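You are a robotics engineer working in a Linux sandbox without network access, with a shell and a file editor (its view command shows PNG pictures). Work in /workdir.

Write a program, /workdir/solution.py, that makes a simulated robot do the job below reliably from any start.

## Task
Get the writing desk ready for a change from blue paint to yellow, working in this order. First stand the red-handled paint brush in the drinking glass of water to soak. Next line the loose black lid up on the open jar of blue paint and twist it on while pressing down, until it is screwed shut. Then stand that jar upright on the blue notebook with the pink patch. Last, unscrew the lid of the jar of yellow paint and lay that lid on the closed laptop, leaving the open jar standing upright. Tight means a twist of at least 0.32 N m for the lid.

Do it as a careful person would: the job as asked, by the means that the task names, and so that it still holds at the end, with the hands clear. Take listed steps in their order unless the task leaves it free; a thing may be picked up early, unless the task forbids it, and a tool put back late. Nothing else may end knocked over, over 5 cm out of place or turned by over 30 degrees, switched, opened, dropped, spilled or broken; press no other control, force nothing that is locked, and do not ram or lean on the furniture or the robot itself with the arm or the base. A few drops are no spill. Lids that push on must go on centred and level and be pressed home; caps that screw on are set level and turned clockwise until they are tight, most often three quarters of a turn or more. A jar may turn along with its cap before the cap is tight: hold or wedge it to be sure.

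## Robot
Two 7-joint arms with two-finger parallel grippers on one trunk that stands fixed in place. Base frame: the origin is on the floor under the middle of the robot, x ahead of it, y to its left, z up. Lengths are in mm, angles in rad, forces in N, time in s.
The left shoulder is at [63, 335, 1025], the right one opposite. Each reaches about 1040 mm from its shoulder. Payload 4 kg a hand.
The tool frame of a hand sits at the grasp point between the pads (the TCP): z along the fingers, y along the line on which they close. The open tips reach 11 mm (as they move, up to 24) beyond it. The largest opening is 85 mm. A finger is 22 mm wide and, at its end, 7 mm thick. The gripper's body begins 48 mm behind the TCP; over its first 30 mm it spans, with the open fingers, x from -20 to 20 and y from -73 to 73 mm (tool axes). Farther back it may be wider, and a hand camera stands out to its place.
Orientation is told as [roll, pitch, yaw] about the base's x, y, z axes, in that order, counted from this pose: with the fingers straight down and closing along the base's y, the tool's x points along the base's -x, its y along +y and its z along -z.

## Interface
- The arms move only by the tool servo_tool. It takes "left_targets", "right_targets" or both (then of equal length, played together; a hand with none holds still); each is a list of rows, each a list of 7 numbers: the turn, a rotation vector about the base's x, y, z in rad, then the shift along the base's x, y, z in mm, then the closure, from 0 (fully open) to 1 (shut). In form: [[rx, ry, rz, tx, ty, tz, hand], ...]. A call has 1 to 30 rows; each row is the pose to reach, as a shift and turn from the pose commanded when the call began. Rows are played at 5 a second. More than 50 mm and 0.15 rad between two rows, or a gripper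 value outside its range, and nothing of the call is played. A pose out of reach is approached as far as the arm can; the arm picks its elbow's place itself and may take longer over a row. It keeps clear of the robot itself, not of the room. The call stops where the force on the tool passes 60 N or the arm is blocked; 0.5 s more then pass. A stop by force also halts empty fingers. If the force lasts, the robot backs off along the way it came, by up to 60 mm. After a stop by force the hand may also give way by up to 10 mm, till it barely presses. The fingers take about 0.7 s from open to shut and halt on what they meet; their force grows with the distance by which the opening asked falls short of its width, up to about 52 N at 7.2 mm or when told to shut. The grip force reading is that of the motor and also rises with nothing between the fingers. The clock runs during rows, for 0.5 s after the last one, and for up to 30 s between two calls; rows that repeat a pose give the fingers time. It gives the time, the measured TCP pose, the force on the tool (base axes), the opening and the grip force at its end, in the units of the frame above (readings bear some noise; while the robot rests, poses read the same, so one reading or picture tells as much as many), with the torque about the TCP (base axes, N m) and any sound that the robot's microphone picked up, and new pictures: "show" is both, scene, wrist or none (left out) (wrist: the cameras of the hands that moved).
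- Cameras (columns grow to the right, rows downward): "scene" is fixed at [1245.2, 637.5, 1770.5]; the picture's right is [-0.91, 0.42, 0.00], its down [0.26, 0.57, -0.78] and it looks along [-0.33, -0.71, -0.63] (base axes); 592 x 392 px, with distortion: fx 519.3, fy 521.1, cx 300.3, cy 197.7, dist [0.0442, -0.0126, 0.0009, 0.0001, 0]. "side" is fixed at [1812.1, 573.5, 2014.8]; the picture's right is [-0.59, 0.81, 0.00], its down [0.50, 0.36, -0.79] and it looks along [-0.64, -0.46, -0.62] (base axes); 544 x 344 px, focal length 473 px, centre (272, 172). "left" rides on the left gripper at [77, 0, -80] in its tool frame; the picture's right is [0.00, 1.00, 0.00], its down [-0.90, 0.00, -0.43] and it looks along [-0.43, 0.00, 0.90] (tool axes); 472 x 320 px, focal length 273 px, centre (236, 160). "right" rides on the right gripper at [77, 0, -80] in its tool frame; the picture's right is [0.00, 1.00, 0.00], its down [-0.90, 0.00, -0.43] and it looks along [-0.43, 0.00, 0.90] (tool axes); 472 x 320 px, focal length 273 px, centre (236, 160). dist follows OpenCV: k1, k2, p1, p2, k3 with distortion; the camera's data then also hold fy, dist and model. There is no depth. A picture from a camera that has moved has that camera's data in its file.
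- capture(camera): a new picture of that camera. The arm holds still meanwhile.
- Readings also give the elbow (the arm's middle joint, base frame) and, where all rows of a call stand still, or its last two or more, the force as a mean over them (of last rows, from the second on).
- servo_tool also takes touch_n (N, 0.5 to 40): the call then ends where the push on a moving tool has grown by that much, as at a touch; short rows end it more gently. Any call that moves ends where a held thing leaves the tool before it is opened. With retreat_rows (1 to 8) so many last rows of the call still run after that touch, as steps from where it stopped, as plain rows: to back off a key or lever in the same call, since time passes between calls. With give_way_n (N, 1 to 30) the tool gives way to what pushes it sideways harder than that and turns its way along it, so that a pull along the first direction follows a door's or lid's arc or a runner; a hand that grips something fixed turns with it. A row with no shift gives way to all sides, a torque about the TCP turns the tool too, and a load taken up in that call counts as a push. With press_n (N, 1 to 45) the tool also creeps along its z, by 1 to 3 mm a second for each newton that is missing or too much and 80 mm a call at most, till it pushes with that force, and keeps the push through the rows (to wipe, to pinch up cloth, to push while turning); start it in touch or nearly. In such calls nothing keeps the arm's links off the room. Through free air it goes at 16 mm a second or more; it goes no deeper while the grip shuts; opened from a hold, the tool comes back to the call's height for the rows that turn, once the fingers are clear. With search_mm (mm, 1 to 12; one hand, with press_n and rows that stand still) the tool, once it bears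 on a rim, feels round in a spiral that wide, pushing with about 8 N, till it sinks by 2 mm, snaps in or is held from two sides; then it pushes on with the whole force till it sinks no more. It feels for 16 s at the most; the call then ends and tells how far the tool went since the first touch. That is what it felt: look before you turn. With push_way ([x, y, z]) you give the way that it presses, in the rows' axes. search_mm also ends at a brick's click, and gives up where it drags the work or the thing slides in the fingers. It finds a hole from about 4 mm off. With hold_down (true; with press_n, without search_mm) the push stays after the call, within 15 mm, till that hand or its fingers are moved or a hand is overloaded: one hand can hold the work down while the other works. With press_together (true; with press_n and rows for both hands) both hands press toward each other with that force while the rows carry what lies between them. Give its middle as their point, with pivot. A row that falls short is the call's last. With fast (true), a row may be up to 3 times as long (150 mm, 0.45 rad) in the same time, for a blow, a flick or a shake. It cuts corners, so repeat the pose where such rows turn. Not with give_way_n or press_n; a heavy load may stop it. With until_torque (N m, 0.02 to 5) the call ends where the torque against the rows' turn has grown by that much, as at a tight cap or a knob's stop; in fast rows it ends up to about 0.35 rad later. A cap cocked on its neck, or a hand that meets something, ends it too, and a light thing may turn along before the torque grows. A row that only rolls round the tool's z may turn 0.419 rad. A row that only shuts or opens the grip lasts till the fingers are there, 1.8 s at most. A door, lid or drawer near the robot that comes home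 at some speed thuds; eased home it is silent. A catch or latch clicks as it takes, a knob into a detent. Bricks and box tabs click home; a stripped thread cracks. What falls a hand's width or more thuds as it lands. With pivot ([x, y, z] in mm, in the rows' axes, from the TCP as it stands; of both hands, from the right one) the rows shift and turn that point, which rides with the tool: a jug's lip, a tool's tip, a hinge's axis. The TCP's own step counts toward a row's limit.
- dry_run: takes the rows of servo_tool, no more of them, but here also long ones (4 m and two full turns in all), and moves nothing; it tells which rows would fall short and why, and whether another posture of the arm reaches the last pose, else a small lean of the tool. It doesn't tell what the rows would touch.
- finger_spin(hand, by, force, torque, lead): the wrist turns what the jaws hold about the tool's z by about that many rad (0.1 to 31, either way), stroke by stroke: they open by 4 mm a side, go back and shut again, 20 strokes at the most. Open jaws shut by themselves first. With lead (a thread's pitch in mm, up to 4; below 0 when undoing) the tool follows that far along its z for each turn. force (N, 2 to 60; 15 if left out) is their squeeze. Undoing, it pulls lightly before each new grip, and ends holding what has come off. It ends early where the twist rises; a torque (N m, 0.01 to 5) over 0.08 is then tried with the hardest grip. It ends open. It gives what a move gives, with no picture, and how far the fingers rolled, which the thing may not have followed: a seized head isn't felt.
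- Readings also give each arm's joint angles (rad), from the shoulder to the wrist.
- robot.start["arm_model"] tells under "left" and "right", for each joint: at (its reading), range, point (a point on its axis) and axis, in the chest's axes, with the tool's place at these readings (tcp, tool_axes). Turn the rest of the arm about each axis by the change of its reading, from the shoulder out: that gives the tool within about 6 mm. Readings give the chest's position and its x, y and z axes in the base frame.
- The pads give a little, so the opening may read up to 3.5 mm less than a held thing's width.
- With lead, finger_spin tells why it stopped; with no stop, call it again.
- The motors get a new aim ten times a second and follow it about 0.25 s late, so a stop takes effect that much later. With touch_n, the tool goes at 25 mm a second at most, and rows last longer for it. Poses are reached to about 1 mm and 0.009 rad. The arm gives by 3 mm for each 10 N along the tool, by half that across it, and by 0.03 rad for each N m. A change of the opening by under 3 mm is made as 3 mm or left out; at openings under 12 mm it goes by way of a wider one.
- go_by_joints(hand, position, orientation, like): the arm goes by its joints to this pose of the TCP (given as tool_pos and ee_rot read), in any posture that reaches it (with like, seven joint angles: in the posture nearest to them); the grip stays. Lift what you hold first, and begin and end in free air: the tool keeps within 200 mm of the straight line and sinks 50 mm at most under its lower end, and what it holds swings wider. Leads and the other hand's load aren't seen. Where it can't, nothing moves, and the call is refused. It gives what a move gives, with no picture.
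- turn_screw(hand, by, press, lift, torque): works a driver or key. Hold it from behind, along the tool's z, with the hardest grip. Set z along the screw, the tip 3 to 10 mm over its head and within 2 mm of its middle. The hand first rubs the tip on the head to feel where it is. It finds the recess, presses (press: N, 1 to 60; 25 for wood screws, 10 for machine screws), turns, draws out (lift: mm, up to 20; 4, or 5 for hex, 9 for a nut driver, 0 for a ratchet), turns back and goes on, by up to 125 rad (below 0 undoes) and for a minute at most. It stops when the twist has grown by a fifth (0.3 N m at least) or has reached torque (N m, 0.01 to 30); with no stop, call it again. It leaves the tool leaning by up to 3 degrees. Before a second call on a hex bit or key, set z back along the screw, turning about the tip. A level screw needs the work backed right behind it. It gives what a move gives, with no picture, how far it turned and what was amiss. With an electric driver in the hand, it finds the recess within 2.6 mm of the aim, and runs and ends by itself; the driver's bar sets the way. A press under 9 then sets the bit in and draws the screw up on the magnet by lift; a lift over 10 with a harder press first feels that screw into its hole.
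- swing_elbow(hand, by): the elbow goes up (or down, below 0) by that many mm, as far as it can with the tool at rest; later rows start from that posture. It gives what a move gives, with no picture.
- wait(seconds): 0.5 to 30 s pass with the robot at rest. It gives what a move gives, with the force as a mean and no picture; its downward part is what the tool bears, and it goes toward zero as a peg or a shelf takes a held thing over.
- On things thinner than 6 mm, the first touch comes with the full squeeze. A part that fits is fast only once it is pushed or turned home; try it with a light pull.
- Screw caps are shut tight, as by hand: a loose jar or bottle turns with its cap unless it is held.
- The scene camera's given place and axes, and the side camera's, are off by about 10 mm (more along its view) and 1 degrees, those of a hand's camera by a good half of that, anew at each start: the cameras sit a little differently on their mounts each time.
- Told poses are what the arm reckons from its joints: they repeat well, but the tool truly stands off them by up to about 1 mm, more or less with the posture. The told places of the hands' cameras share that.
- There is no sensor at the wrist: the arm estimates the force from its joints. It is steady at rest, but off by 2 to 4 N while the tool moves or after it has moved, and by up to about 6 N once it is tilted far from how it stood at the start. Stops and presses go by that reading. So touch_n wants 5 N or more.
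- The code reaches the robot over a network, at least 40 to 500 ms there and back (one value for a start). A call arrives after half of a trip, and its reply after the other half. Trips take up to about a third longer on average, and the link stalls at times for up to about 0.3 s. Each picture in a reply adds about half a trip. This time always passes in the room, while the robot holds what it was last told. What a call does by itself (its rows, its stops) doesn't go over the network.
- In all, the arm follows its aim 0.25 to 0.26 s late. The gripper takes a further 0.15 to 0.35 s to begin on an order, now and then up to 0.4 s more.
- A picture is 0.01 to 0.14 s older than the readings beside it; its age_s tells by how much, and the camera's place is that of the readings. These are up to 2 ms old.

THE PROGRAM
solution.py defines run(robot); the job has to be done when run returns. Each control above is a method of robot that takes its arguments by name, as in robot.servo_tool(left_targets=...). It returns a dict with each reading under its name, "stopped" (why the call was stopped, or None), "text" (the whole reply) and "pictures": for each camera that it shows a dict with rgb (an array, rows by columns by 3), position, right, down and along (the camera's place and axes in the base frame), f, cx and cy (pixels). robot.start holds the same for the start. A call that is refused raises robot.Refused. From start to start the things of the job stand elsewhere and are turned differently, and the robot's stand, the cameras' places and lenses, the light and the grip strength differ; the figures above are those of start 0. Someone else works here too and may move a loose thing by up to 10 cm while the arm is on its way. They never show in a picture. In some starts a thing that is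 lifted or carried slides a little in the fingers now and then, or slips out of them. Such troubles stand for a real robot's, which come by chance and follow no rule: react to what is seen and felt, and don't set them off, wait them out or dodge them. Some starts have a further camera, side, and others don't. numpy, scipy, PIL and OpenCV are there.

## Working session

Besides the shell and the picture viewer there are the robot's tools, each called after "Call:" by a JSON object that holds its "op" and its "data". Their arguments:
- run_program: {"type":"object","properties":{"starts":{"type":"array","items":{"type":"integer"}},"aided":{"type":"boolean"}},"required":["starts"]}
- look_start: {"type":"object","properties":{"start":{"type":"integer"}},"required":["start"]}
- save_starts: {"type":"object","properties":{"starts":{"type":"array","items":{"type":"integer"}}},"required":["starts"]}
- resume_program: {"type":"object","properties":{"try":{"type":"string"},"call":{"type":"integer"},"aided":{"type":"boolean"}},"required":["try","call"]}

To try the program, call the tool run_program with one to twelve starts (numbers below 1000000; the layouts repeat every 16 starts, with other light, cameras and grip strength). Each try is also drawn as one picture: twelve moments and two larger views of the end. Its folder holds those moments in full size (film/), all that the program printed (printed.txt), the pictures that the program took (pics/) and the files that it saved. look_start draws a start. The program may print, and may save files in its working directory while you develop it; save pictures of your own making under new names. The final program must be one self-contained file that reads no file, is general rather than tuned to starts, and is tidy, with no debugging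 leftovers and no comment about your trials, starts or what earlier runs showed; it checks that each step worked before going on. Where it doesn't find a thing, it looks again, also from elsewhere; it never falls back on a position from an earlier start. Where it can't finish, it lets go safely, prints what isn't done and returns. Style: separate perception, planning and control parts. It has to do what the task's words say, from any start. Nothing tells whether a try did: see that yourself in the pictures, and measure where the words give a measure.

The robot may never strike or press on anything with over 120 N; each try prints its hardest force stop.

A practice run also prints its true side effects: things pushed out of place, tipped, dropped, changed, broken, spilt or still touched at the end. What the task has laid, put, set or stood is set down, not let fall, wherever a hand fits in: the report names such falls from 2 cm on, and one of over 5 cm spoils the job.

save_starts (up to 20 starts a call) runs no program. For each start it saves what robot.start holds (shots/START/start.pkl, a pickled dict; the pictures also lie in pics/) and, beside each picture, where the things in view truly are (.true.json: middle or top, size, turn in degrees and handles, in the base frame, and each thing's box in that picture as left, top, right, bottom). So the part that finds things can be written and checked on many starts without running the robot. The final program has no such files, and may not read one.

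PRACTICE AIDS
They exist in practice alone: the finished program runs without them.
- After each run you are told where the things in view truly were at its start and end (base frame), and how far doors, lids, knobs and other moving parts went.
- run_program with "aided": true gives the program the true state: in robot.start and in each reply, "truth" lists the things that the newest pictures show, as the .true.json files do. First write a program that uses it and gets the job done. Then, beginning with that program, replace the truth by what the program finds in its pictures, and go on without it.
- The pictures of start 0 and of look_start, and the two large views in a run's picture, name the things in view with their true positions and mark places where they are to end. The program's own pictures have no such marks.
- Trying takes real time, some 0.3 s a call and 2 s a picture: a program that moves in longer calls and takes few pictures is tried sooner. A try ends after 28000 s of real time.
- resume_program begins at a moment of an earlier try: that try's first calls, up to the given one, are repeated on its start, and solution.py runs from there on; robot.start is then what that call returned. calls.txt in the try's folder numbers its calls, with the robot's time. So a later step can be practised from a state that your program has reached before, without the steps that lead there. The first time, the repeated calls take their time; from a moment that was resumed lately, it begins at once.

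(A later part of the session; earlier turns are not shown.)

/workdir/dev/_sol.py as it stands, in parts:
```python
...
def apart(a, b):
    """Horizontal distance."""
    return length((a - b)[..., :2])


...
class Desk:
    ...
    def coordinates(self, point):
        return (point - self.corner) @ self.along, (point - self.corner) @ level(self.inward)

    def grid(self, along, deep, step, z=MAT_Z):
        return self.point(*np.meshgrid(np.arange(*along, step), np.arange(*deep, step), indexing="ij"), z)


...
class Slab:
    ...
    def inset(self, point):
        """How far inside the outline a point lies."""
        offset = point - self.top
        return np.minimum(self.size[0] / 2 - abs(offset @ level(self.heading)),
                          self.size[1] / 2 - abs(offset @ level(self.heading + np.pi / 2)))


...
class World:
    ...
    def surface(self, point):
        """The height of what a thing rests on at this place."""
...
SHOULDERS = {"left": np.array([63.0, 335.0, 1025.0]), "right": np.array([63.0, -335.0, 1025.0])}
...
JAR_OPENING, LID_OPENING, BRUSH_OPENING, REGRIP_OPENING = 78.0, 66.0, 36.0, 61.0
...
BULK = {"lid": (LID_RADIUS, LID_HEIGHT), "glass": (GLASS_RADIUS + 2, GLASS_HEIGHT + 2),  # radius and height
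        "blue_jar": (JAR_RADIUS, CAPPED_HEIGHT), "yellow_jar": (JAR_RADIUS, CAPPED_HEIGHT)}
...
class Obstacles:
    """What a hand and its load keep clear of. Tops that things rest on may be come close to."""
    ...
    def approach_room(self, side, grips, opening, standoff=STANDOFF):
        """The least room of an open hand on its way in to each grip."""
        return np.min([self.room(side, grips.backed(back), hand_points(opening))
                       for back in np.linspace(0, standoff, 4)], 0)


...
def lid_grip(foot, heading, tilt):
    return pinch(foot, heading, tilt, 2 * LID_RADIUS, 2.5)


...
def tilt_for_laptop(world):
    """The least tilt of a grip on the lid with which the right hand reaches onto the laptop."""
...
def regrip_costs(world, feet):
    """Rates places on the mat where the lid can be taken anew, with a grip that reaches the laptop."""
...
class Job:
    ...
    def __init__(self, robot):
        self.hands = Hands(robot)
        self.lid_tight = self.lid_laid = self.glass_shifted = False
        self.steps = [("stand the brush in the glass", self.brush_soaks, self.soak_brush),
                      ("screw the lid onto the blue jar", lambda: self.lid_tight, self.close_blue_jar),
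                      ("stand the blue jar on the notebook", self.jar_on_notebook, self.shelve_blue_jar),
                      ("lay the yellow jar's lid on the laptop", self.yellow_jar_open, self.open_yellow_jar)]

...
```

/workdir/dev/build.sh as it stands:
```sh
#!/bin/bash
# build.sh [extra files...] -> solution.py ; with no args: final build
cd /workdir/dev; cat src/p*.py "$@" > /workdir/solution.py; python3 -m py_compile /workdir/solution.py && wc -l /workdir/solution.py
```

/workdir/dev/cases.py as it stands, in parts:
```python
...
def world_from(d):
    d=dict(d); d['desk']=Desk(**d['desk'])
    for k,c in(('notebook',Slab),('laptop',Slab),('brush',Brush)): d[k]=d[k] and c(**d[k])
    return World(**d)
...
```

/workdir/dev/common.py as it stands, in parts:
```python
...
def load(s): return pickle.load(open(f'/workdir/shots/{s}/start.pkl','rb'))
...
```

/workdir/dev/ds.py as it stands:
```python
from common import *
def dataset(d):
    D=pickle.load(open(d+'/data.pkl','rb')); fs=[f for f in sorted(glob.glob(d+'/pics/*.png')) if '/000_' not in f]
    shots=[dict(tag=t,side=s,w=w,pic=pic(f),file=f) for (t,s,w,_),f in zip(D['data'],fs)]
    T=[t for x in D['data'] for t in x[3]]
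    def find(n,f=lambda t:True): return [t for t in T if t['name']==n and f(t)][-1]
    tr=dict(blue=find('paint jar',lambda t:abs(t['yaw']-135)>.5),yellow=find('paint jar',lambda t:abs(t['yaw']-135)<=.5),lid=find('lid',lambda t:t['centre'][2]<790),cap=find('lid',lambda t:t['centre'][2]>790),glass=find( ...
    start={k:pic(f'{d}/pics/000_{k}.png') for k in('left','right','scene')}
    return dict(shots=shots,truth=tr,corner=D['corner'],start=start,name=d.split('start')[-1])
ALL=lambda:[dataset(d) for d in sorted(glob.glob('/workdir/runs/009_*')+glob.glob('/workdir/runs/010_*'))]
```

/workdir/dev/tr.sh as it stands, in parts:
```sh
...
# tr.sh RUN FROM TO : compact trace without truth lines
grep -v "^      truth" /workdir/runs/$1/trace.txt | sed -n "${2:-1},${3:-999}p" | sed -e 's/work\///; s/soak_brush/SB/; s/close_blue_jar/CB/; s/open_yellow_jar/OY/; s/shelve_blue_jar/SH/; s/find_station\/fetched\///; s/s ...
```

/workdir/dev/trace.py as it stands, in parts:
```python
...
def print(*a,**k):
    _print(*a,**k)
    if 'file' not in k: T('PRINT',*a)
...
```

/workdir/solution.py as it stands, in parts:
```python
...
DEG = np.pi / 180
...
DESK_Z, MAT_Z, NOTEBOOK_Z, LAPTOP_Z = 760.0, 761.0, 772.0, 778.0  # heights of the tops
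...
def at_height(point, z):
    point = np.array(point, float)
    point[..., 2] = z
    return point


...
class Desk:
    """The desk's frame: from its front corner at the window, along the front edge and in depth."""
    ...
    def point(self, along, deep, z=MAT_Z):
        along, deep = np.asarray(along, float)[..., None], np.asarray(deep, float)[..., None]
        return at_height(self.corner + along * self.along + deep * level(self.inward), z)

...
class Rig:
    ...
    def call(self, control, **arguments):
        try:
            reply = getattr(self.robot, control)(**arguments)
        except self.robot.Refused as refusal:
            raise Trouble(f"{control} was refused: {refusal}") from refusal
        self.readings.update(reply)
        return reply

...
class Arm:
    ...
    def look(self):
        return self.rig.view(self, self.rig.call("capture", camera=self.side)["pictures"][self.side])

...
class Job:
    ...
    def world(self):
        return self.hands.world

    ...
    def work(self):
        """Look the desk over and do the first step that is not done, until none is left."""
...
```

View /workdir/runs/052_start5161/film.png

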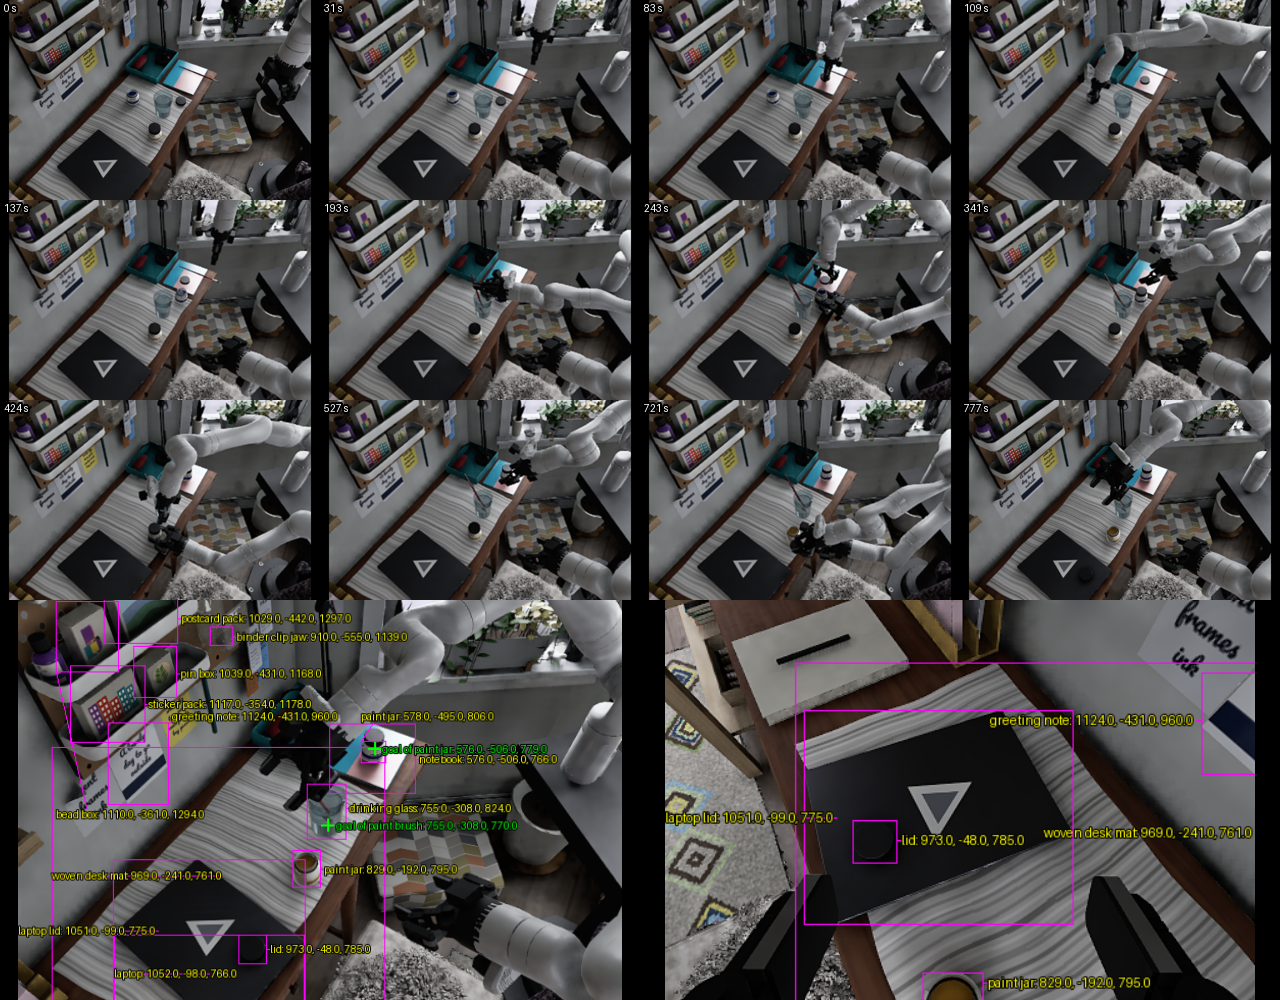

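```bash
cd /workdir; awk '{printf "%s:%d:%s ", $1,$2,substr($4,1,1)}' runs/052_start5161/calls.txt | cut -d' ' -f200-236; cd dev; cat > x5.py <<'E'


def run(robot):
    job = Job(robot)
    hands = job.hands
    park = hands.left.pose
    inward = float(park.heading) - 158 * DEG
    desk = Desk(np.zeros(3), inward)
    hands.world.desk = Desk(at_height(park.p - desk.point(590, -170, 0), MAT_Z), inward)
    hands.world.blue_jar, hands.world.yellow_jar = np.array([578.0, -495, 772]), np.array([821.0, -198, 761])
    hands.world.capped = frozenset(["blue_jar", "yellow_jar"])
    job.lid_tight = True
    hands.get_ready = lambda: None
    free = hands.free_jar
    def watched():
        hands.right.look(); hands.rig.call("capture", camera="scene"); free(); hands.right.look()
    hands.free_jar = watched
    job.work()
E
./build.sh trace.py x5.py
```

```text
200:376:s 201:377:s 202:381:s 203:381:s 204:382:s 205:383:s 206:384:s 207:385:s 208:386:s 209:387:s 210:389:s 211:391:s 212:392:s 213:393:c 214:395:s 215:395:c 216:399:s 217:400:c 218:402:s 219:402:c 220:405:s 221:405:c 222:406:s 223:406:c 224:407:s 225:407:c 226:411:s 227:414:s 228:416:s 229:418:s 230:418:c 231:420:s 232:422:s 233:422:c 234:424:s 235:428:s 236:430:s
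1896 /workdir/solution.py
```

Call:
{"op": "resume_program", "data": {"try": "052_start5161", "call": 212, "aided": true}}

```text
start 5161: the program crashed; ended at 915 s after 367 calls; force stops 0; side effects: none; picture: runs/053_start5161/film.png
truly, at the start (base frame, mm): paint brush middle [504.0, -497.0, 776.0], turned -135.0 degrees; water glass top [755.0, -308.0, 770.0], turned 31.0 degrees; paint jar middle [875.0, -419.0, 795.0], turned 171.0 degrees; notebook middle [576.0, -506.0, 766.0], turned 138.0 degrees; paint jar middle [821.0, -198.0, 795.0], turned 135.0 degrees; laptop middle [1052.0, -98.0, 766.0], turned -53.0 degrees; desk lamp arm middle [657.0, -702.0, 1034.0], turned to -0.3 degrees (shut -10.0, open 80.0); desk lamp head middle [719.0, -646.0, 1223.0], turned to 0.0 degrees (shut -50.0, open 10.0); desk lamp switch middle [633.0, -634.0, 795.0], turned to -0.0 degrees (shut 0.0, open 50.0); potted snake plant middle [410.0, -812.0, 895.0], turned 135.0 degrees; lid middle [651.0, -354.0, 769.0], turned 135.0 degrees; stone middle [340.0, -778.0, 807.0], turned 171.0 degrees; charm drawing middle [602.0, -843.0, 1145.0], turned 171.0 degrees; charm drawing middle [603.0, -843.0, 1009.0], turned 171.0 degrees; desk lamp middle [653.0, -660.0, 789.0], turned 135.0 degrees; window planter middle [141.0, -726.0, 915.0], turned 171.0 degrees
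truly, at the end (base frame, mm): paint brush middle [776.0, -329.0, 878.0], turned -125.0 degrees; water glass top [755.0, -308.0, 770.0], turned 31.0 degrees; paint jar middle [578.0, -495.0, 806.0], turned -172.0 degrees; notebook middle [576.0, -506.0, 766.0], turned 138.0 degrees; paint jar middle [828.0, -201.0, 795.0], turned 140.0 degrees; laptop middle [1052.0, -98.0, 766.0], turned -53.0 degrees; pin box middle [1039.0, -431.0, 1168.0], turned -135.0 degrees; sticker pack middle [1117.0, -354.0, 1178.0], turned -135.0 degrees; drinking glass middle [755.0, -308.0, 824.0], turned 31.0 degrees; lid middle [908.0, -244.0, 768.0], turned 55.0 degrees; woven desk mat middle [969.0, -241.0, 761.0], its own corners [[1349.0, -122.0, 761.0], [1094.0, 138.0, 761.0], [593.0, -350.0, 761.0], [848.0, -610.0, 761.0]], 100% lying open; bead box middle [1110.0, -361.0, 1294.0], turned -135.0 degrees; laptop lid middle [1051.0, -99.0, 775.0], turned to -0.0 degrees (shut 0.0, open 105.0); postcard pack middle [1029.0, -442.0, 1297.0], turned -135.0 degrees; greeting note middle [1124.0, -431.0, 960.0], turned -135.0 degrees; binder clip jaw middle [910.0, -555.0, 1139.0], turned to -0.0 degrees (shut 0.0, open 30.0)
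truly, parts that move: desk lamp arm turns from -10 (shut) to 80 (open) degrees: -0.3 at the start, -0.3 to -0.3 on the way, -0.3 at the end; desk lamp head turns from -50 (shut) to 10 (open) degrees: 0 at the start, 0 to 0.1 on the way, 0.1 at the end; desk lamp switch turns from 0 (shut) to 50 (open) degrees: -0 at the start, -0 to -0 on the way, -0 at the end; binder clip jaw turns from 0 (shut) to 30 (open) degrees: -0 at the start, -0 to -0 on the way, -0 at the end; binder clip jaw turns from 0 (shut) to 30 (open) degrees: -0 at the start, -0 to -0 on the way, -0 at the end; binder clip jaw turns from 0 (shut) to 30 (open) degrees: -0 at the start, -0 to -0 on the way, -0 at the end; binder clip jaw turns from 0 (shut) to 30 (open) degrees: -0 at the start, -0 to -0 on the way, -0 at the end; laptop lid turns from 0 (shut) to 105 (open) degrees: -0 at the start, -0 to -0 on the way, -0 at the end
While trying to lay the yellow jar's lid on the laptop: there is no way for the lid to the laptop.
While trying to lay the yellow jar's lid on the laptop: the right hand grips 45 mm instead of 50.
While trying to lay the yellow jar's lid on the laptop: there is no way for the lid to the laptop.
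While trying to lay the yellow jar's lid on the laptop: there is no way for the lid to the laptop.
While trying to lay the yellow jar's lid on the laptop: there is no way for the lid to the laptop.
While trying to lay the yellow jar's lid on the laptop: there is no way for the lid to the laptop.
While trying to lay the yellow jar's lid on the laptop: there is no way for the lid to the laptop.
While trying to lay the yellow jar's lid on the laptop: there is no way for the lid to the laptop.
While trying to lay the yellow jar's lid on the laptop: there is no way for the lid to the laptop.
While trying to lay the yellow jar's lid on the laptop: there is no way for the lid to the laptop.
While trying to lay the yellow jar's lid on the laptop: there is no way for the lid to the laptop.
While trying to lay the yellow jar's lid on the laptop: there is no way for the lid to the laptop.
While trying to lay the yellow jar's lid on the laptop: there is no way for the lid to the laptop.
While trying to lay the yellow jar's lid on the laptop: there is no way for the lid to the laptop.
While trying to lay the yellow jar's lid on the laptop: there is no way for the lid to the laptop.
While trying to lay the yellow jar's lid on the laptop: there is no way for the lid to the laptop.
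Traceback (most recent call last):
  File "solution.py", line 1896, in run
    job.work()
    ~~~~~~~~^^
  File "solution.py", line 1815, in work
    raise Trouble("too many attempts have failed")
<run_path>.Trouble: too many attempts have failed
```

```bash
cd /workdir; grep -v "regrip_lid\|/look \|look_round/survey/travel\|truth notebook\|truth laptop\|truth drinking\|truth paint brush" runs/053_start5161/trace.txt | sed -e 's/work\///; s/open_yellow_jar/OY/; s/ q \[[^]]*\]//; s/ oTz \[[^]]*\]//; s/stopped in row/@/; s/ (right hand).*//' | cut -c1-210 | awk '/unscrew\/twist/{n++; if(n%4!=1) next} {print}' | sed -n 1,105p
```

```text
1 393.9 look_round/survey/open_to R 2  [519.9 -355.3 1029.7] h-29.8 t-0.2 w85.3 F [-0 0 -0] Tz [0.03] 
2 394.8 look_round/survey/stand_back/travel/move R 1  [521.0 -355.1 1029.5] h-30.3 t0.1 w85.3 F [-1 1 0] Tz [0.06] 
      truth paint jar [578.0, -495.0, 806.0] -172.0 0
      truth paint jar [821.0, -198.0, 795.0] 135.0 1
      truth lid [578.0, -495.0, 836.0] -125.0 0
      truth lid [821.0, -199.0, 826.0] 135.0 1
   > calibrate [-0.9 -1.9 1.4 6.3 -4.5 -5.7] 1.6s
   > find_things {'yellow_jar', 'blue_jar'} glass [755.0 -307.8 761.0] blue_jar [578.8 -493.5 772.0] yellow_jar [821.5 -198.9 761.0] lid None brush [777.5 -329.7 878.5][0.32 -0.28 0.90] nb [576.9 -504.8 772.0] 
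16 416.4 OY/hold_jar/open_to L 2  [698.6 43.8 1030.2] h113.1 t-55.0 w78.3 F [3 -2 -2] Tz [-0.20] 
17 419.9 OY/hold_jar/travel/move L 13  [751.6 -129.5 796.0] h135.2 t-85.1 w78.3 F [4 -4 -3] Tz [0.01] 
18 422.0 OY/hold_jar/open_to R 2  [874.1 -189.6 1081.2] h14.8 t51.8 w66.4 F [-2 -1 2] Tz [0.01] 
19 424.7 OY/hold_jar/travel/move R 6  [801.5 -202.3 932.9] h10.0 t12.3 w66.4 F [0 -1 -0] Tz [-0.09] 
   > find_again yellow_jar [822.1 -198.0 761.0] 0.0s
21 427.3 OY/hold_jar/move L 9  [816.7 -192.2 787.7] h135.0 t-84.9 w78.3 F [3 -1 -1] Tz [0.01] 
22 429.4 OY/hold_jar/grasp/open_to L 2  [817.0 -193.0 788.4] h134.9 t-84.9 w59.7 g55 F [2 -2 -1] Tz [0.06] 
      truth paint jar [822.0, -198.0, 795.0] 136.0 1
      truth lid [823.0, -199.0, 826.0] 136.0 1
   > find_again yellow_jar [823.3 -198.0 761.0] 0.0s
24 431.7 OY/unscrew/travel/move R 4  [804.6 -192.8 930.5] h-15.0 t11.8 w66.4 F [-1 -0 1] Tz [0.00] 
25 435.9 OY/unscrew/approach/move R 18 {'touch_n': 12} [821.0 -197.6 843.7] h-15.1 t12.2 w66.4 F [-0 -1 0] Tz [0.03] 
26 438.0 OY/unscrew/grasp/open_to R 2  [820.9 -197.9 843.7] h-15.1 t12.2 w50.0 g55 F [-1 -0 0] Tz [-0.06] 
27 440.5 OY/unscrew/creep R 17 {'touch_n': 8} [821.9 -198.0 850.4] h-15.1 t12.3 w50.0 F [-0 -0 -2] Tz [-0.08] @ 9
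32 449.8 OY/unscrew/twist R 11 {'until_torque': 2.0} [823.1 -198.5 844.0] h35.0 t11.9 w50.0 F [-2 -2 2] Tz [0.10] 
52 489.5 OY/unscrew/twist R 11 {'until_torque': 2.0} [823.1 -198.8 846.5] h34.7 t12.2 w50.8 F [-3 -1 2] Tz [-0.10] 
58 503.8 OY/unscrew/creep R 17 {'touch_n': 8} [822.4 -198.6 870.9] h34.9 t11.7 w50.8 F [0 0 -0] Tz [0.05] 
      truth paint jar [823.0, -199.0, 801.0] 136.0 1
      truth lid [824.0, -198.0, 859.0] 75.0 1
60 OY/watched scene
61 505.5 OY/watched/free_jar/open_to L 2  [817.7 -193.3 794.2] h134.9 t-85.2 w78.0 F [3 -3 -2] Tz [0.01] 
62 507.8 OY/watched/free_jar/move L 8  [754.3 -129.7 802.3] h134.9 t-85.1 w78.0 F [2 -3 -3] Tz [0.11] 
      truth paint jar [823.0, -201.0, 795.0] 136.0 1
   > plan_carry None 0.0s
   > plan_carry None 1.1s
PRINT While trying to lay the yellow jar's lid on the laptop: there is no way for the lid to the laptop.
65 let_go/watched scene
   > plan_carry None 0.8s
67 511.7 let_go/release/open_to R 2  [822.4 -198.9 871.2] h35.0 t11.7 w67.5 F [0 0 1] Tz [0.10] 
68 514.0 let_go/release/move R 8  [805.6 -210.1 958.1] h34.9 t12.2 w67.5 F [0 -0 -0] Tz [0.01] 
      truth paint jar [823.0, -200.0, 795.0] 136.0 1
      truth lid [826.0, -198.0, 831.0] 79.0 20
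70 let_go/watched scene
72 516.0 look_round/survey/open_to R 2  [805.5 -209.9 958.1] h34.9 t12.2 w85.3 F [-1 -0 0] Tz [0.04] 
73 518.9 look_round/survey/stand_back/travel/move R 10  [521.6 -355.0 1031.2] h-30.2 t-0.1 w85.3 F [-1 0 0] Tz [0.11] 
74 522.5 look_round/survey/stand_back/travel/move L 11  [698.1 43.3 1029.1] h113.0 t-55.1 w78.0 F [1 -1 -3] Tz [-0.09] 
75 524.4 look_round/survey/stand_back/jump L 0  [698.8 44.3 1030.7] h113.0 t-54.8 w78.0 F [1 -2 -2] Tz [-0.10] 
76 525.2 look_round/survey/stand_back/jump/move L 1  [698.6 44.5 1029.0] h113.0 t-55.1 w78.0 F [1 -1 -1] Tz [-0.05] 
   > find_things {'yellow_jar', 'blue_jar'} glass [754.6 -307.7 761.0] blue_jar [578.8 -493.5 772.0] yellow_jar [827.1 -196.7 761.0] lid None brush [777.5 -330.1 879.4][0.32 -0.25 0.91] nb [576.9 -504.8 772.0] 
90 543.5 OY/hold_jar/open_to L 2  [698.3 44.4 1029.5] h113.0 t-55.1 w78.0 F [2 -2 -2] Tz [-0.11] 
91 547.0 OY/hold_jar/travel/move L 13  [758.1 -127.5 795.8] h134.8 t-85.0 w78.0 F [3 -2 -4] Tz [-0.15] 
92 548.6 OY/hold_jar/open_to R 2  [873.6 -190.4 1080.5] h15.0 t52.2 w66.4 F [-2 -1 2] Tz [0.00] 
93 550.4 OY/hold_jar/travel/move R 6  [798.0 -201.6 929.6] h9.8 t18.3 w66.4 F [-1 0 0] Tz [-0.06] 
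   > find_again yellow_jar [827.4 -196.8 761.0] 0.0s
95 553.0 OY/hold_jar/move L 9  [822.0 -191.1 787.9] h135.2 t-85.4 w78.0 F [3 -1 -2] Tz [-0.11] 
96 555.5 OY/hold_jar/grasp/open_to L 2  [821.3 -191.3 788.2] h135.2 t-85.4 w59.7 g55 F [3 -1 -2] Tz [-0.22] 
      truth paint jar [827.0, -197.0, 795.0] 140.0 1
      truth lid [832.0, -193.0, 831.0] 83.0 21
   > find_again yellow_jar [832.0 -193.4 761.0] 0.0s
98 558.0 OY/unscrew/travel/move R 8  [807.9 -175.9 929.7] h-35.0 t17.7 w66.4 F [-1 1 1] Tz [0.06] 
99 562.4 OY/unscrew/approach/move R 19 {'touch_n': 12} [829.9 -192.8 843.7] h-35.0 t18.2 w66.4 F [1 0 0] Tz [-0.10] 
100 564.5 OY/unscrew/grasp/open_to R 2  [830.5 -192.6 845.9] h-35.0 t18.2 w51.3 g54 F [-3 -2 3] Tz [0.01] 
101 568.7 OY/unscrew/creep R 17 {'touch_n': 8} [830.4 -192.9 852.1] h-35.1 t17.9 w51.3 F [-2 -2 -4] Tz [0.04] @ 17
PRINT While trying to lay the yellow jar's lid on the laptop: the right hand grips 45 mm instead of 50.
106 576.4 let_go/release/open_to R 2  [830.5 -192.1 843.9] h-35.0 t18.0 w61.3 F [-0 -0 1] Tz [-0.02] 
107 578.6 let_go/release/move R 8  [807.3 -176.1 929.9] h-34.9 t18.0 w61.3 F [-0 0 0] Tz [-0.01] 
      truth paint jar [828.0, -197.0, 802.0] 140.0 1
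      truth lid [909.0, -244.0, 768.0] 55.0 180
109 let_go/watched scene
110 580.4 let_go/watched/free_jar/open_to L 2  [822.2 -191.5 794.7] h135.1 t-85.9 w78.8 F [2 -3 -3] Tz [0.11] 
111 582.7 let_go/watched/free_jar/move L 8  [758.6 -128.6 801.4] h135.1 t-86.1 w78.8 F [3 -4 -3] Tz [-0.03] 
      truth paint jar [828.0, -201.0, 795.0] 140.0 1
      truth lid [908.0, -244.0, 768.0] 55.0 180
113 584.5 look_round/survey/open_to R 2  [807.2 -176.3 929.5] h-34.9 t18.0 w85.3 F [0 0 -0] Tz [0.00] 
114 587.5 look_round/survey/stand_back/travel/move R 11  [519.8 -354.7 1030.6] h-29.9 t0.3 w85.3 F [0 -0 -1] Tz [0.02] 
115 591.4 look_round/survey/stand_back/travel/move L 12  [698.2 43.3 1029.7] h112.7 t-54.8 w78.8 F [1 -1 -2] Tz [-0.07] 
116 592.3 look_round/survey/stand_back/jump L 0  [698.0 43.5 1029.3] h113.2 t-55.1 w78.8 F [2 -2 -2] Tz [-0.10] 
117 593.3 look_round/survey/stand_back/jump/move L 1  [699.2 43.9 1030.5] h113.0 t-55.0 w78.8 F [3 -2 -2] Tz [-0.29] 
   > find_things {'blue_jar'} glass [755.0 -307.8 761.0] blue_jar [579.1 -493.5 772.0] yellow_jar [829.0 -201.3 761.0] lid [909.0 -243.6 761.0] brush [777.5 -329.7 878.5][0.32 -0.28 0.90] nb [576.9 -504.5 772.0
   > plan_carry None 0.1s
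   > plan_carry None 0.2s
PRINT While trying to lay the yellow jar's lid on the laptop: there is no way for the lid to the laptop.
132 let_go/watched scene
134 614.5 look_round/survey/open_to R 2  [873.9 -191.1 1080.4] h15.1 t52.1 w85.3 F [-1 -0 2] Tz [-0.12] 
135 618.3 look_round/survey/stand_back/travel/move R 12  [520.8 -354.1 1029.8] h-30.0 t0.2 w85.3 F [1 -0 -1] Tz [0.09] 
   > find_things {'blue_jar'} glass [755.0 -307.5 761.0] blue_jar [578.8 -493.5 772.0] yellow_jar [828.7 -201.3 761.0] lid [909.1 -243.5 761.0] brush [776.8 -329.1 877.3][0.35 -0.28 0.89] nb [576.9 -504.5 772.0
   > plan_carry None 0.1s
   > plan_carry None 0.2s
PRINT While trying to lay the yellow jar's lid on the laptop: there is no way for the lid to the laptop.
150 let_go/watched scene
152 638.4 look_round/survey/open_to R 2  [874.4 -190.7 1080.3] h15.0 t52.1 w85.3 F [-0 -2 2] Tz [0.08] 
153 642.1 look_round/survey/stand_back/travel/move R 12  [520.1 -354.3 1029.3] h-29.7 t0.0 w85.3 F [-0 1 0] Tz [0.09] 
   > find_things {'blue_jar'} glass [755.0 -307.5 761.0] blue_jar [578.8 -493.5 772.0] yellow_jar [829.2 -201.3 761.0] lid [909.0 -243.6 761.0] brush [777.5 -329.5 878.5][0.32 -0.28 0.90] nb [576.9 -504.5 772.0
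   > plan_carry None 0.1s
   > plan_carry None 0.2s
PRINT While trying to lay the yellow jar's lid on the laptop: there is no way for the lid to the laptop.
168 let_go/watched scene
170 663.0 look_round/survey/open_to R 2  [874.7 -191.0 1081.2] h14.7 t52.2 w85.3 F [-0 -1 2] Tz [0.07] 
171 666.0 look_round/survey/stand_back/travel/move R 12  [519.0 -354.5 1031.0] h-30.0 t0.2 w85.3 F [-1 -0 1] Tz [-0.02] 
   > find_things {'blue_jar'} glass [754.8 -307.5 761.0] blue_jar [578.8 -493.5 772.0] yellow_jar [828.5 -201.1 761.0] lid [908.9 -243.5 761.0] brush [777.3 -329.5 878.5][0.32 -0.28 0.90] nb [576.9 -504.8 772.0
   > plan_carry None 0.1s
   > plan_carry None 0.2s
PRINT While trying to lay the yellow jar's lid on the laptop: there is no way for the lid to the laptop.
186 let_go/watched scene
188 685.1 look_round/survey/open_to R 2  [874.3 -189.3 1081.2] h15.1 t52.2 w85.3 F [-1 -1 2] Tz [-0.08] 
189 688.1 look_round/survey/stand_back/travel/move R 12  [520.1 -355.5 1030.1] h-30.0 t0.2 w85.3 F [-0 0 0] Tz [0.04] 
   > find_things {'blue_jar'} glass [755.0 -307.8 761.0] blue_jar [578.8 -493.5 772.0] yellow_jar [829.0 -201.3 761.0] lid [909.0 -243.6 761.0] brush [776.8 -329.4 877.3][0.35 -0.28 0.89] nb [576.9 -504.5 772.0
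```

```bash
cd /workdir/dev; cat mock.py; cat cases.py; cat lib.py; ls ../runs/053_start5161/*.pkl
```

```text
"""kinematic stand-in: python3 mock.py [-d] N...   (planning and job logic only; -d adds drops and moved things)"""
from lay import *
import _sol, time, dataclasses
S=_sol
def mock(seed,disturb):
    r=np.random.default_rng(seed+1000); W0=world_of(seed); D=W0.desk; log=[]; st=dict(W=W0,turn=0.,pull=0,n=0,surveys=0,events=[])
    ab=lambda p:'(%d,%d)'%tuple(D.coordinates(p))
    class Robot:
        Refused=ZeroDivisionError
        start={'pictures':{'left':0,'right':0}}
        F={'left':Frame([543.2,-13.6,1064.3],FINGERS_DOWN),'right':Frame([414.3,-475.9,1098.],FINGERS_DOWN)}; w={'left':85.,'right':85.}; held={'left':0,'right':0}
        def rep(s):
            o={'stopped':None}
            for k,f in s.F.items(): o.update({k+'_tool_pos':f.p,k+'_ee_rot':Rotation.from_matrix(f.R@FINGERS_DOWN).as_euler('xyz'),k+'_grip_width':s.w[k],k+'_ft_force':np.zeros(3),k+'_ft_torque':np.array([0,0,1.*(st['turn']<=-4.5)]),k+'_joint angles':np.ones(7)})
            return o
        def servo_tool(s,left_targets=None,right_targets=None,**o):
            k='left' if left_targets else 'right'; rows=np.array(left_targets or right_targets); f=s.F[k]; st['n']+=1
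            d=np.diff(np.r_[np.zeros((1,7)),rows],axis=0); assert len(rows)<=30 and length(d[:,3:6]).max()<=50 and length(d[:,:3]).max()<.2,(length(d[:,3:6]).max(),length(d[:,:3]).max())
            s.F[k]=f=Frame(f.p+rows[-1,3:6]+r.normal(0,.3,3)*(abs(rows[-1,:6]).max()>0),Rotation.from_rotvec(rows[-1,:3]).as_matrix()@f.R)
            if length(f.p-WRIST_TO_TOOL*f.R[:,2]-SHOULDERS[k])>735: log.append('REACH')
            s.w[k]=85*(1-rows[-1,6]) if rows[-1,6]<1 else s.held[k]
            H=job.hands
            if disturb and k=='right' and H.load and s.held[k] and len(rows)>3 and len(st['events'])<2 and r.random()<.12*len(rows)/10:
                s.held[k]=s.w[k]=0; drop(H); return {**s.rep(),'stopped':'stopped: lost'}
            return s.rep()
        def go_by_joints(s,hand,position,orientation,like):
            s.F[hand]=Frame(position,Rotation.from_euler('xyz',orientation).as_matrix()@FINGERS_DOWN); return s.rep()
    def clear(W,name,p,R):
        return all(apart(p,getattr(W,n))>R+BULK[n][0]+2 for n in BULK if n!=name and getattr(W,n) is not None) and open_desk(D,p,R*.8) and all(abs(s.inset(p))>R for s in(W.notebook,W.laptop))
    def drop(H):
        W=H.world; n=H.load.name; f=H.right.frame
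        for i in range(300):
            if n=='brush':
                m=f.to_base(H.load.points).mean(0)+r.normal(0,15+i,3); m=at_height(m,W.surface(m)); b=brush_at(m,H.right.pose.heading+r.normal(0,.5))
                if open_desk(D,m,30) and D.coordinates(b.at([0,240]))[1].max()<400 and all(apart(brush_points(b),getattr(W,k)).min()>BULK[k][0]+4 for k in BULK if getattr(W,k) is not None) and not (open_desk(D,b.at([240]))==0).any(): break
            else:
                m=f.to_base(H.load.foot)+r.normal(0,(10 if n=='lid' else 2)+i/5,3); b=m=at_height(m,W.surface(m))
                if clear(W,n,m,BULK[n][0]): break
        st['fix']=(n,b); st['events'].append(1); log.append(f'DROP {n}{ab(m)}'+(f'h{b.heading/DEG:.0f}' if n=='brush' else ''))
    R=Robot(); R.start.update(R.rep()); job=Job(R)
    def things(views,before):
        W=st['W'] if st['surveys']==0 else before; st['surveys']+=1
        W=dataclasses.replace(W)
        if 'fix' in st: setattr(W,*st.pop('fix'))
        elif W.brush.standing and 'lean' not in st:
            st['lean']=h=W.brush.heading+r.normal(0,.2); tip=W.glass+9*UP-20*level(h); W.brush=Brush(tip,tip+240*unit(W.glass+125*UP+35*level(h)-tip)); log.append(f'lean{h/DEG:.0f}')
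        if disturb and st['surveys']<4 and 'moved' not in st and r.random()<.3:
            n=r.choice([k for k in BULK if getattr(W,k) is not None and not(k=='glass' and W.brush.standing)])
            for i in range(100):
                p=getattr(W,n)+r.uniform(50,100)*level(r.uniform(0,7))
                if clear(W,n,p,BULK[n][0]+10) and W.surface(p)==p[2] and apart(brush_points(W.brush),p).min()>50: setattr(W,n,p); st['moved']=1; log.append(f'MOVED {n}{ab(p)}'); break
        for n in BULK:
            if getattr(W,n) is not None: setattr(W,n,getattr(W,n)+r.normal(0,.5,3)*(1,1,0))
        return W
    class V:
        def __init__(s,*a): s.picture=s.blockers=None
    S.View=V; Rig.view=lambda *a:V(); Arm.look=lambda s:V(); S.calibrate=lambda *a:1; S.find_desk=lambda v:D; S.find_things=things
    S.find_again=lambda v,W,n:getattr(W,n)+r.normal(0,.5,3)*(1,1,0); S.find_brush_again=lambda v,b:b; S.find_held_brush=lambda v0,v,h,b:b; S.glass_change=lambda *a:0
    def grasp(s,width,tol=0): R.held[s.side]=width; s.open_to(0.)
    def down(s,h): s.play([[0,0,0,0,0,z,s.closure] for z in np.linspace(0,h-s.pose.p[2],3)]); return 0
    def twist(s,axis,angle,**o):
        if angle<0 and st['turn']+angle<-4.5: st['turn']=-4.5; return True
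        st['turn']+=angle; tw(s,axis,angle); return False
    def creep(s,rise,**o):
        if not o: return False
        if st.get('pulled')!=st['surveys']: st['pulled']=st['surveys']; return True
        s.play([[0,0,0,0,0,rise,1]]); st['turn']=0; return False
    Arm.grasp=grasp; Arm.touch_down=down; Arm.twist=twist; Arm.creep=creep
    def release(H,o):
        if H.load and H.load.name=='brush' and H.right.holding and H.right.pose.p[2]<860:
            P=H.right.frame.to_base(H.load.points); m=at_height(P.mean(0),H.world.surface(P.mean(0))); H.world.brush=brush_at(m,heading_of(P[-1]-P[0])); log.append(f'laid{ab(m)}h{H.world.brush.heading/DEG:.0f}')
        REL(H,o)
    Hands.release=release
    def pc(W,n,*a):
        c=PC(W,n,*a)
        if c: log.append(f'[{n[:4]} {c.handle.grip.__name__[:-5]} t{c.grip.tilt/DEG:.0f} z{c.route[0].p[2]-c.grip.p[2]:.0f}>{ab(c.route[-1].p)}]')
        return c
    def pt(side,start,goal,*a):
        t=time.process_time()
        try: w=PT(side,start,goal,*a)
        except Trouble: log.append(f'NOWAY {side} {start.knot.round(1)} {goal.knot.round(1)}'); raise
        t=time.process_time()-t; L=length(np.diff(np.r_[[start.p],w.p],axis=0)).sum()-length(goal.p-start.p)
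        if t>4 or L>300: log.append(f'(way {side[0]}{"L" if len(a)>2 else ""} {t:.0f}s +{L:.0f})')
        return w
    S.plan_carry=pc; S.plan_travel=pt; S.print=lambda s:log.append('<'+s.split(': ')[-1][:44]+'>') if log.count('<'+s.split(': ')[-1][:44]+'>')<2 else 0
    t=time.time()
    try: job.work(); log.append('DONE')
    except Trouble as e: job.give_up(e); log.append('FAILED')
    print(seed,'g'+ab(W0.glass),'b'+ab(W0.blue_jar),*log,f'{time.time()-t:.0f}s',flush=True)
REL=Hands.release; PC,PT,tw=S.plan_carry,S.plan_travel,Arm.twist
if __name__=='__main__':
    for s in sys.argv[1:]:
        if s!='-d': mock(int(s),'-d' in sys.argv)
from lib import *
import _sol
def world_from(d):
    d=dict(d); d['desk']=Desk(**d['desk'])
    for k,c in(('notebook',Slab),('laptop',Slab),('brush',Brush)): d[k]=d[k] and c(**d[k])
    return World(**d)
def case(f):
    D=pickle.load(open(f,'rb')); cal=Calibration(**D['cal'])
    V=[View({**p,'rgb':cv2.imdecode(p['rgb'],1)},b,cal) for p,b in D['views']]
    return dict(name=f.split('runs/')[-1][:-4],views=V,before=world_from(D['before']),after=world_from(D['after']),truth=D['truth'])
def old_cases():
    f='/workdir/dev/old_cases.pkl'
    if not os.path.exists(f):
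        out=[]
        for D in ALL():
            R=[s for s in D['shots'] if s['side']=='right']; raw=[view(D['start']['right'])]+[view(s['pic'],s['w']) for s in R[:6]]
            m=calibrate(raw); V=[view(s['pic'],s['w'],m) for s in R]; k=find_desk(V[:6])
            out.append((D['name'],[(s['pic'],s['w']) for s in R[1:6]],(m.mount,m.white),(k.corner,k.inward),list(D['truth'].values())))
        P=[pic(f'/workdir/runs/015_start7/pics/{n}_right.png') for n in('160','162','164','166','169')]; m=calibrate([view(p) for p in P]); k=find_desk([view(p,85,m) for p in P])
        out.append(('sheen',[(p,85) for p in P],(m.mount,m.white),(k.corner,k.inward),[dict(name='lid',centre=[557,-527,837]),dict(name='lid',centre=[786,-234,826]),dict(name='drinking glass',centre=[717,-435,823]),dict(name='paint jar',centre=[557,-527,806]),dict(name='paint jar',centre=[786,-234,795])]))
        pickle.dump(out,open(f,'wb'))
    for n,P,m,k,T in pickle.load(open(f,'rb')):
        yield dict(name=n,views=[view(p,w,Calibration(*m)) for p,w in P],before=World(Desk(*k)),truth=T)
def margins(c,looks):
    W=World(c['before'].desk); V=c['views']
    for name,look,size,h in(('notebook',NOTEBOOK,NOTEBOOK_SIZE,NOTEBOOK_Z),('laptop',LAPTOP,LAPTOP_SIZE,LAPTOP_Z)):
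        s=c.get('after') and getattr(c['after'],name)
        if not s:
            f=find(V,look,W.desk.grid((-100,1100),(-100,460),6)); s=f and Slab(at_height(f[0],h),f[1],size)
        setattr(W,name,s)
    feet=W.desk.grid((-40,960),(-40,460),3); feet[...,2]=W.surface(feet); ok=open_desk(W.desk,feet)
    T={(t['name'],tuple(t['centre'])):t for t in c['truth'] if 'centre' in t}.values(); C=lambda n,g=lambda p:True:[np.array(t['centre'],float) for t in T if t['name']==n and g(t['centre'])]
    caps=C('lid',lambda p:p[2]>810); opens=[j for j in C('paint jar') if not any(apart(j,k)<10 for k in caps)]
    tr={'CAPPED_JAR':caps,'LID':C('lid',lambda p:p[2]<782),'GLASS':C('drinking glass'),'BLUE_JAR':opens if len(caps)<2 and caps and caps[0][2]<830 else [],'YELLOW_JAR':opens if caps and len(caps)==1 and caps[0][2]>830 else []}
    o=''
    for n in looks:
        S=pattern_scores(V,getattr(_sol,n),feet,[0.])[0]*ok; far=np.ones(S.shape,bool)
        for p in tr[n]+(opens if n in('CAPPED_JAR','LID') else [])+(caps if n=='LID' else []): far&=apart(feet,p)>50
        F=S*far; o+=f' {n[:4]} '+'/'.join(f'{S[apart(feet,p)<6].max():.2f}' for p in tr[n])+f' x{F.max():.2f}@'+'%d,%d'%W.desk.coordinates(feet[peak(F)])
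    return c['name'][-18:]+o
import glob,sys,types
src=''.join(open(f).read() for f in sorted(glob.glob('/workdir/dev/src/p*.py')))
open('/workdir/dev/_sol.py','w').write(src)
from _sol import *
from ds import *
np.set_printoptions(precision=1,suppress=True,linewidth=170)
CAM=Frame([76.9,0,-78.9],np.array([[0,1,0],[-0.9026,0,-0.4305],[-0.4305,0,0.9026]]).T)
def hand_of(c):
    R=np.stack([c['right'],c['down'],c['along']],-1)@CAM.R.T; return Frame(c['position']-R@CAM.p,R)
def view(c,w=85,mount=None):
    return View(c,list(hand_of(c).to_base(corners_of(hand_boxes(w)[:7]))),mount)
../runs/053_start5161/survey01.pkl
../runs/053_start5161/survey02.pkl
../runs/053_start5161/survey03.pkl
../runs/053_start5161/survey04.pkl
../runs/053_start5161/survey05.pkl
../runs/053_start5161/survey06.pkl
../runs/053_start5161/survey07.pkl
../runs/053_start5161/survey08.pkl
../runs/053_start5161/survey09.pkl
../runs/053_start5161/survey10.pkl
../runs/053_start5161/survey11.pkl
../runs/053_start5161/survey12.pkl
../runs/053_start5161/survey13.pkl
../runs/053_start5161/survey14.pkl
../runs/053_start5161/survey15.pkl
../runs/053_start5161/survey16.pkl
```

```bash
cd /workdir
for d in runs/03[123]* runs/048*; do echo -n "$d "; grep "hold_jar/grasp\|free_jar/open_to" $d/trace.txt | sed -e 's/.* L 2  \[[^ ]* [^ ]* \([0-9.]*\)\].*/\1/' | tr '\n' ' '; echo; done; cd dev; cat lay.py | head -30; cat > t40.py <<'E'
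from cases import *
import time
for k in (1,3):
    W=world_from(pickle.load(open(f'/workdir/runs/053_start5161/survey0{k}.pkl','rb'))['after']); D=W.desk
    ab=lambda p:'(%d,%d)'%tuple(D.coordinates(p))
    print({n:ab(getattr(W,n)) for n in BULK if getattr(W,n) is not None},'brush end',ab(W.brush.end),'laptop',ab(W.laptop.top),(W.laptop.heading-D.inward)/DEG,'shoulder',ab(SHOULDERS['right']),tilt_for_laptop(W)/DEG)
    if k==1:
        feet=D.grid((100,720),(34,400),14); feet[...,2]=W.surface(feet); O=Obstacles(W,['lid']); t=time.time()
        c=regrip_costs(W,feet)
        R=np.array([O.approach_room('right',lid_grip(feet,h,tilt_for_laptop(W)),LID_OPENING) for h in np.arange(-90,91,15)*DEG]); print(time.time()-t)
        for j in range(feet.shape[1])[::-1]:
            print('%3d '%(34+14*j)+''.join('L' if W.laptop.inset(feet[i,j])>0 else 'G' if apart(feet[i,j],W.glass)<42 else 'Y' if apart(feet[i,j],W.yellow_jar)<30 else '#' if np.isfinite(c[i,j]) else '+' if R[:,i,j].max()>=8 else '-' if R[:,i,j].max()>=0 else '.' for i in range(feet.shape[0])))
E
OMP_NUM_THREADS=1 python3 t40.py
```

```text
runs/031_start3008 788.3 788.1 787.9 791.2 
runs/031_start3026 788.0 786.8 787.8 793.4 
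runs/031_start3044 787.5 787.6 788.2 790.6 
runs/031_start3061 788.3 788.2 787.6 793.2 
runs/032_start3073 787.7 787.4 788.1 792.1 
runs/032_start3110 788.4 788.2 788.3 793.8 
runs/032_start3161 788.0 787.8 788.2 793.5 
runs/032_start3178 788.2 787.9 787.7 793.0 
runs/032_start3195 789.1 786.8 788.4 799.0 
runs/032_start3229 787.7 787.4 787.9 792.6 
runs/033_start3091 788.5 787.8 787.9 792.6 
runs/033_start3127 786.9 786.7 787.3 786.3 787.9 786.9 787.7 787.0 787.5 786.0 787.0 786.8 787.2 785.9 787.9 786.3 788.0 786.7 788.3 793.3 788.0 787.9 788.9 785.1 789.2 788.9 789.8 783.3 787.8 783.2 
runs/033_start3144 788.2 787.2 788.2 792.3 
runs/033_start3212 788.0 787.6 788.0 797.4 
runs/033_start3246 788.7 788.5 788.0 791.8 
runs/033_start3263 787.3 786.8 787.9 794.1 
runs/048_start4231 787.3 788.0 788.0 791.2 
from lib import *
def world_of(s):
    T=truth(s%16); f=lambda n,g=lambda t:True:[t for t in T if t['name']==n and g(t)]
    C=lambda t,z=761.:at_height(t.get('centre',t.get('top')),z)
    nb=f('notebook')[0]; desk=Desk(np.zeros(3),-45*DEG); desk.corner=at_height(C(nb)-120*desk.along-135*level(desk.inward),760)
    lap=f('laptop')[0]; W=World(desk,Slab(C(nb,772),(nb['yaw']-90)*DEG,NOTEBOOK_SIZE),Slab(C(lap,778),lap['yaw']*DEG,LAPTOP_SIZE))
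    W.glass=C((f('drinking glass')+f('water glass')+[dict(centre=[825,-371,0])])[0]); W.lid=desk.point(280,81); W.yellow_jar=desk.point(510,90)
    W.blue_jar=C([t for t in f('paint jar') if apart(C(t),W.yellow_jar)>10][0]); W.brush=Brush(desk.point(75,-42,776.2),desk.point(75,198,776.2)); W.capped=frozenset(['yellow_jar'])
    r=np.random.default_rng(s)
    while s>=16:
        W.glass=desk.point(r.uniform(315,505),r.uniform(120,285)); W.blue_jar=desk.point(r.uniform(330,510),r.uniform(50,305))
        if min(apart(W.glass,W.blue_jar),apart(W.glass,W.yellow_jar),apart(W.glass,W.lid))>98 and min(apart(W.blue_jar,W.yellow_jar),apart(W.blue_jar,W.lid))>74 and W.laptop.inset(W.glass)<-60 and W.laptop.inset(W.blue_jar)<-48: break
    return W
def plan_all(W,tag=''):
    import time
    t=time.time(); ab=lambda p:'(%d,%d)'%tuple(int(round(float(x))) for x in W.desk.coordinates(p))
    sc=lambda c,n:f'[{n} {c.handle.grip.__name__[:-5]} h{c.grip.heading/DEG:.0f} t{c.grip.tilt/DEG:.0f} z{c.route[0].p[2]-c.grip.p[2]:.0f}>{ab(c.foot)}]'
    ss=lambda st:f'(H{st.hold.heading/DEG-135:.0f} t{st.tilt/DEG:.0f} {st.sweep[0]/DEG:.0f}..{st.sweep[1]/DEG:.0f})'
    park=(parking_pose(W.desk),78); O=lambda *n:Obstacles(W,n,park)
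    o=f'{tag} g{ab(W.glass)} b{ab(W.blue_jar)}'
    def carry(name,cost,tag,g=None):
        nonlocal o
        c=plan_carry(W,name,cost,O(name),g)
        if c: o+=sc(c,tag); c.foot=c.grip.to_own(getattr(W,name)); c.foot=c.route[-1].to_base(c.foot); c.foot[2]=W.surface(c.foot); setattr(W,name,c.foot)
        return c
    def station(name,tilts):
        fetch=lambda:plan_station(W,name,tilts) or(carry(name,lambda f:station_costs(W,name,tilts,f),'fetch') and plan_station(W,name,tilts))
        st=fetch()
        if not st and W.lid is not None and carry('lid',lambda f:slab_costs(W.notebook,f),'clear'): st=fetch()
        if not st and not W.brush.standing and carry('glass',lambda f:glass_costs(W,name,f),'GLASS'): st=fetch()
{'glass': '(381,118)', 'blue_jar': '(125,125)', 'yellow_jar': '(505,88)'} brush end (384,201) laptop (740,179) 171.6 shoulder (-127,-351) 42.0
1.631575107574463
398 .............................................
384 .............................................
370 ..................----.......................
356 ..................-##........................
342 ..................-#++-......................
328 ..................-#+-....................LLL
314 ..................-+-................LLLLLLLL
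300 ..................-+-..........-.....LLLLLLLL
286 ..................--+-.........-.....LLLLLLLL
272 ..................---.........+.+....LLLLLLLL
258 ..................--..........-.+--..LLLLLLLL
244 ..................-..............--+..LLLLLLL
230 .................-................--..LLLLLLL
216 ....................................-.LLLLLLL
202 ............-.........................LLLLLLL
188 ........-...+-.......................-LLLLLLL
174 ............+--.....................--LLLLLLL
160 .......-....-+--....G.................LLLLLLL
146 .......--...-+--..GGGGG................LLLLLL
132 .......-+..-+#--..GGGGG................LLLLLL
118 .......++...+#++-.GGGGGG.....Y.........LLLLLL
104 ....--+++..-+#++-.GGGGG.....YYY........LLLLLL
 90 ..--+++++..++###+.GGGGG....YYYYY.......LLLLLL
 76 --+++++++..++####+..........YYY........LLLLLL
 62 +++++++++.+++++++++---......YY........-.LLLLL
 48 ++++++++++++++++++++++++------.......--.LLLLL
 34 .++++++++++++++++++++++++++++++--+++++-+LLLLL
{'lid': '(535,182)', 'glass': '(381,118)', 'blue_jar': '(125,125)', 'yellow_jar': '(508,95)'} brush end (384,201) laptop (740,179) 171.6 shoulder (-127,-351) 42.0
```

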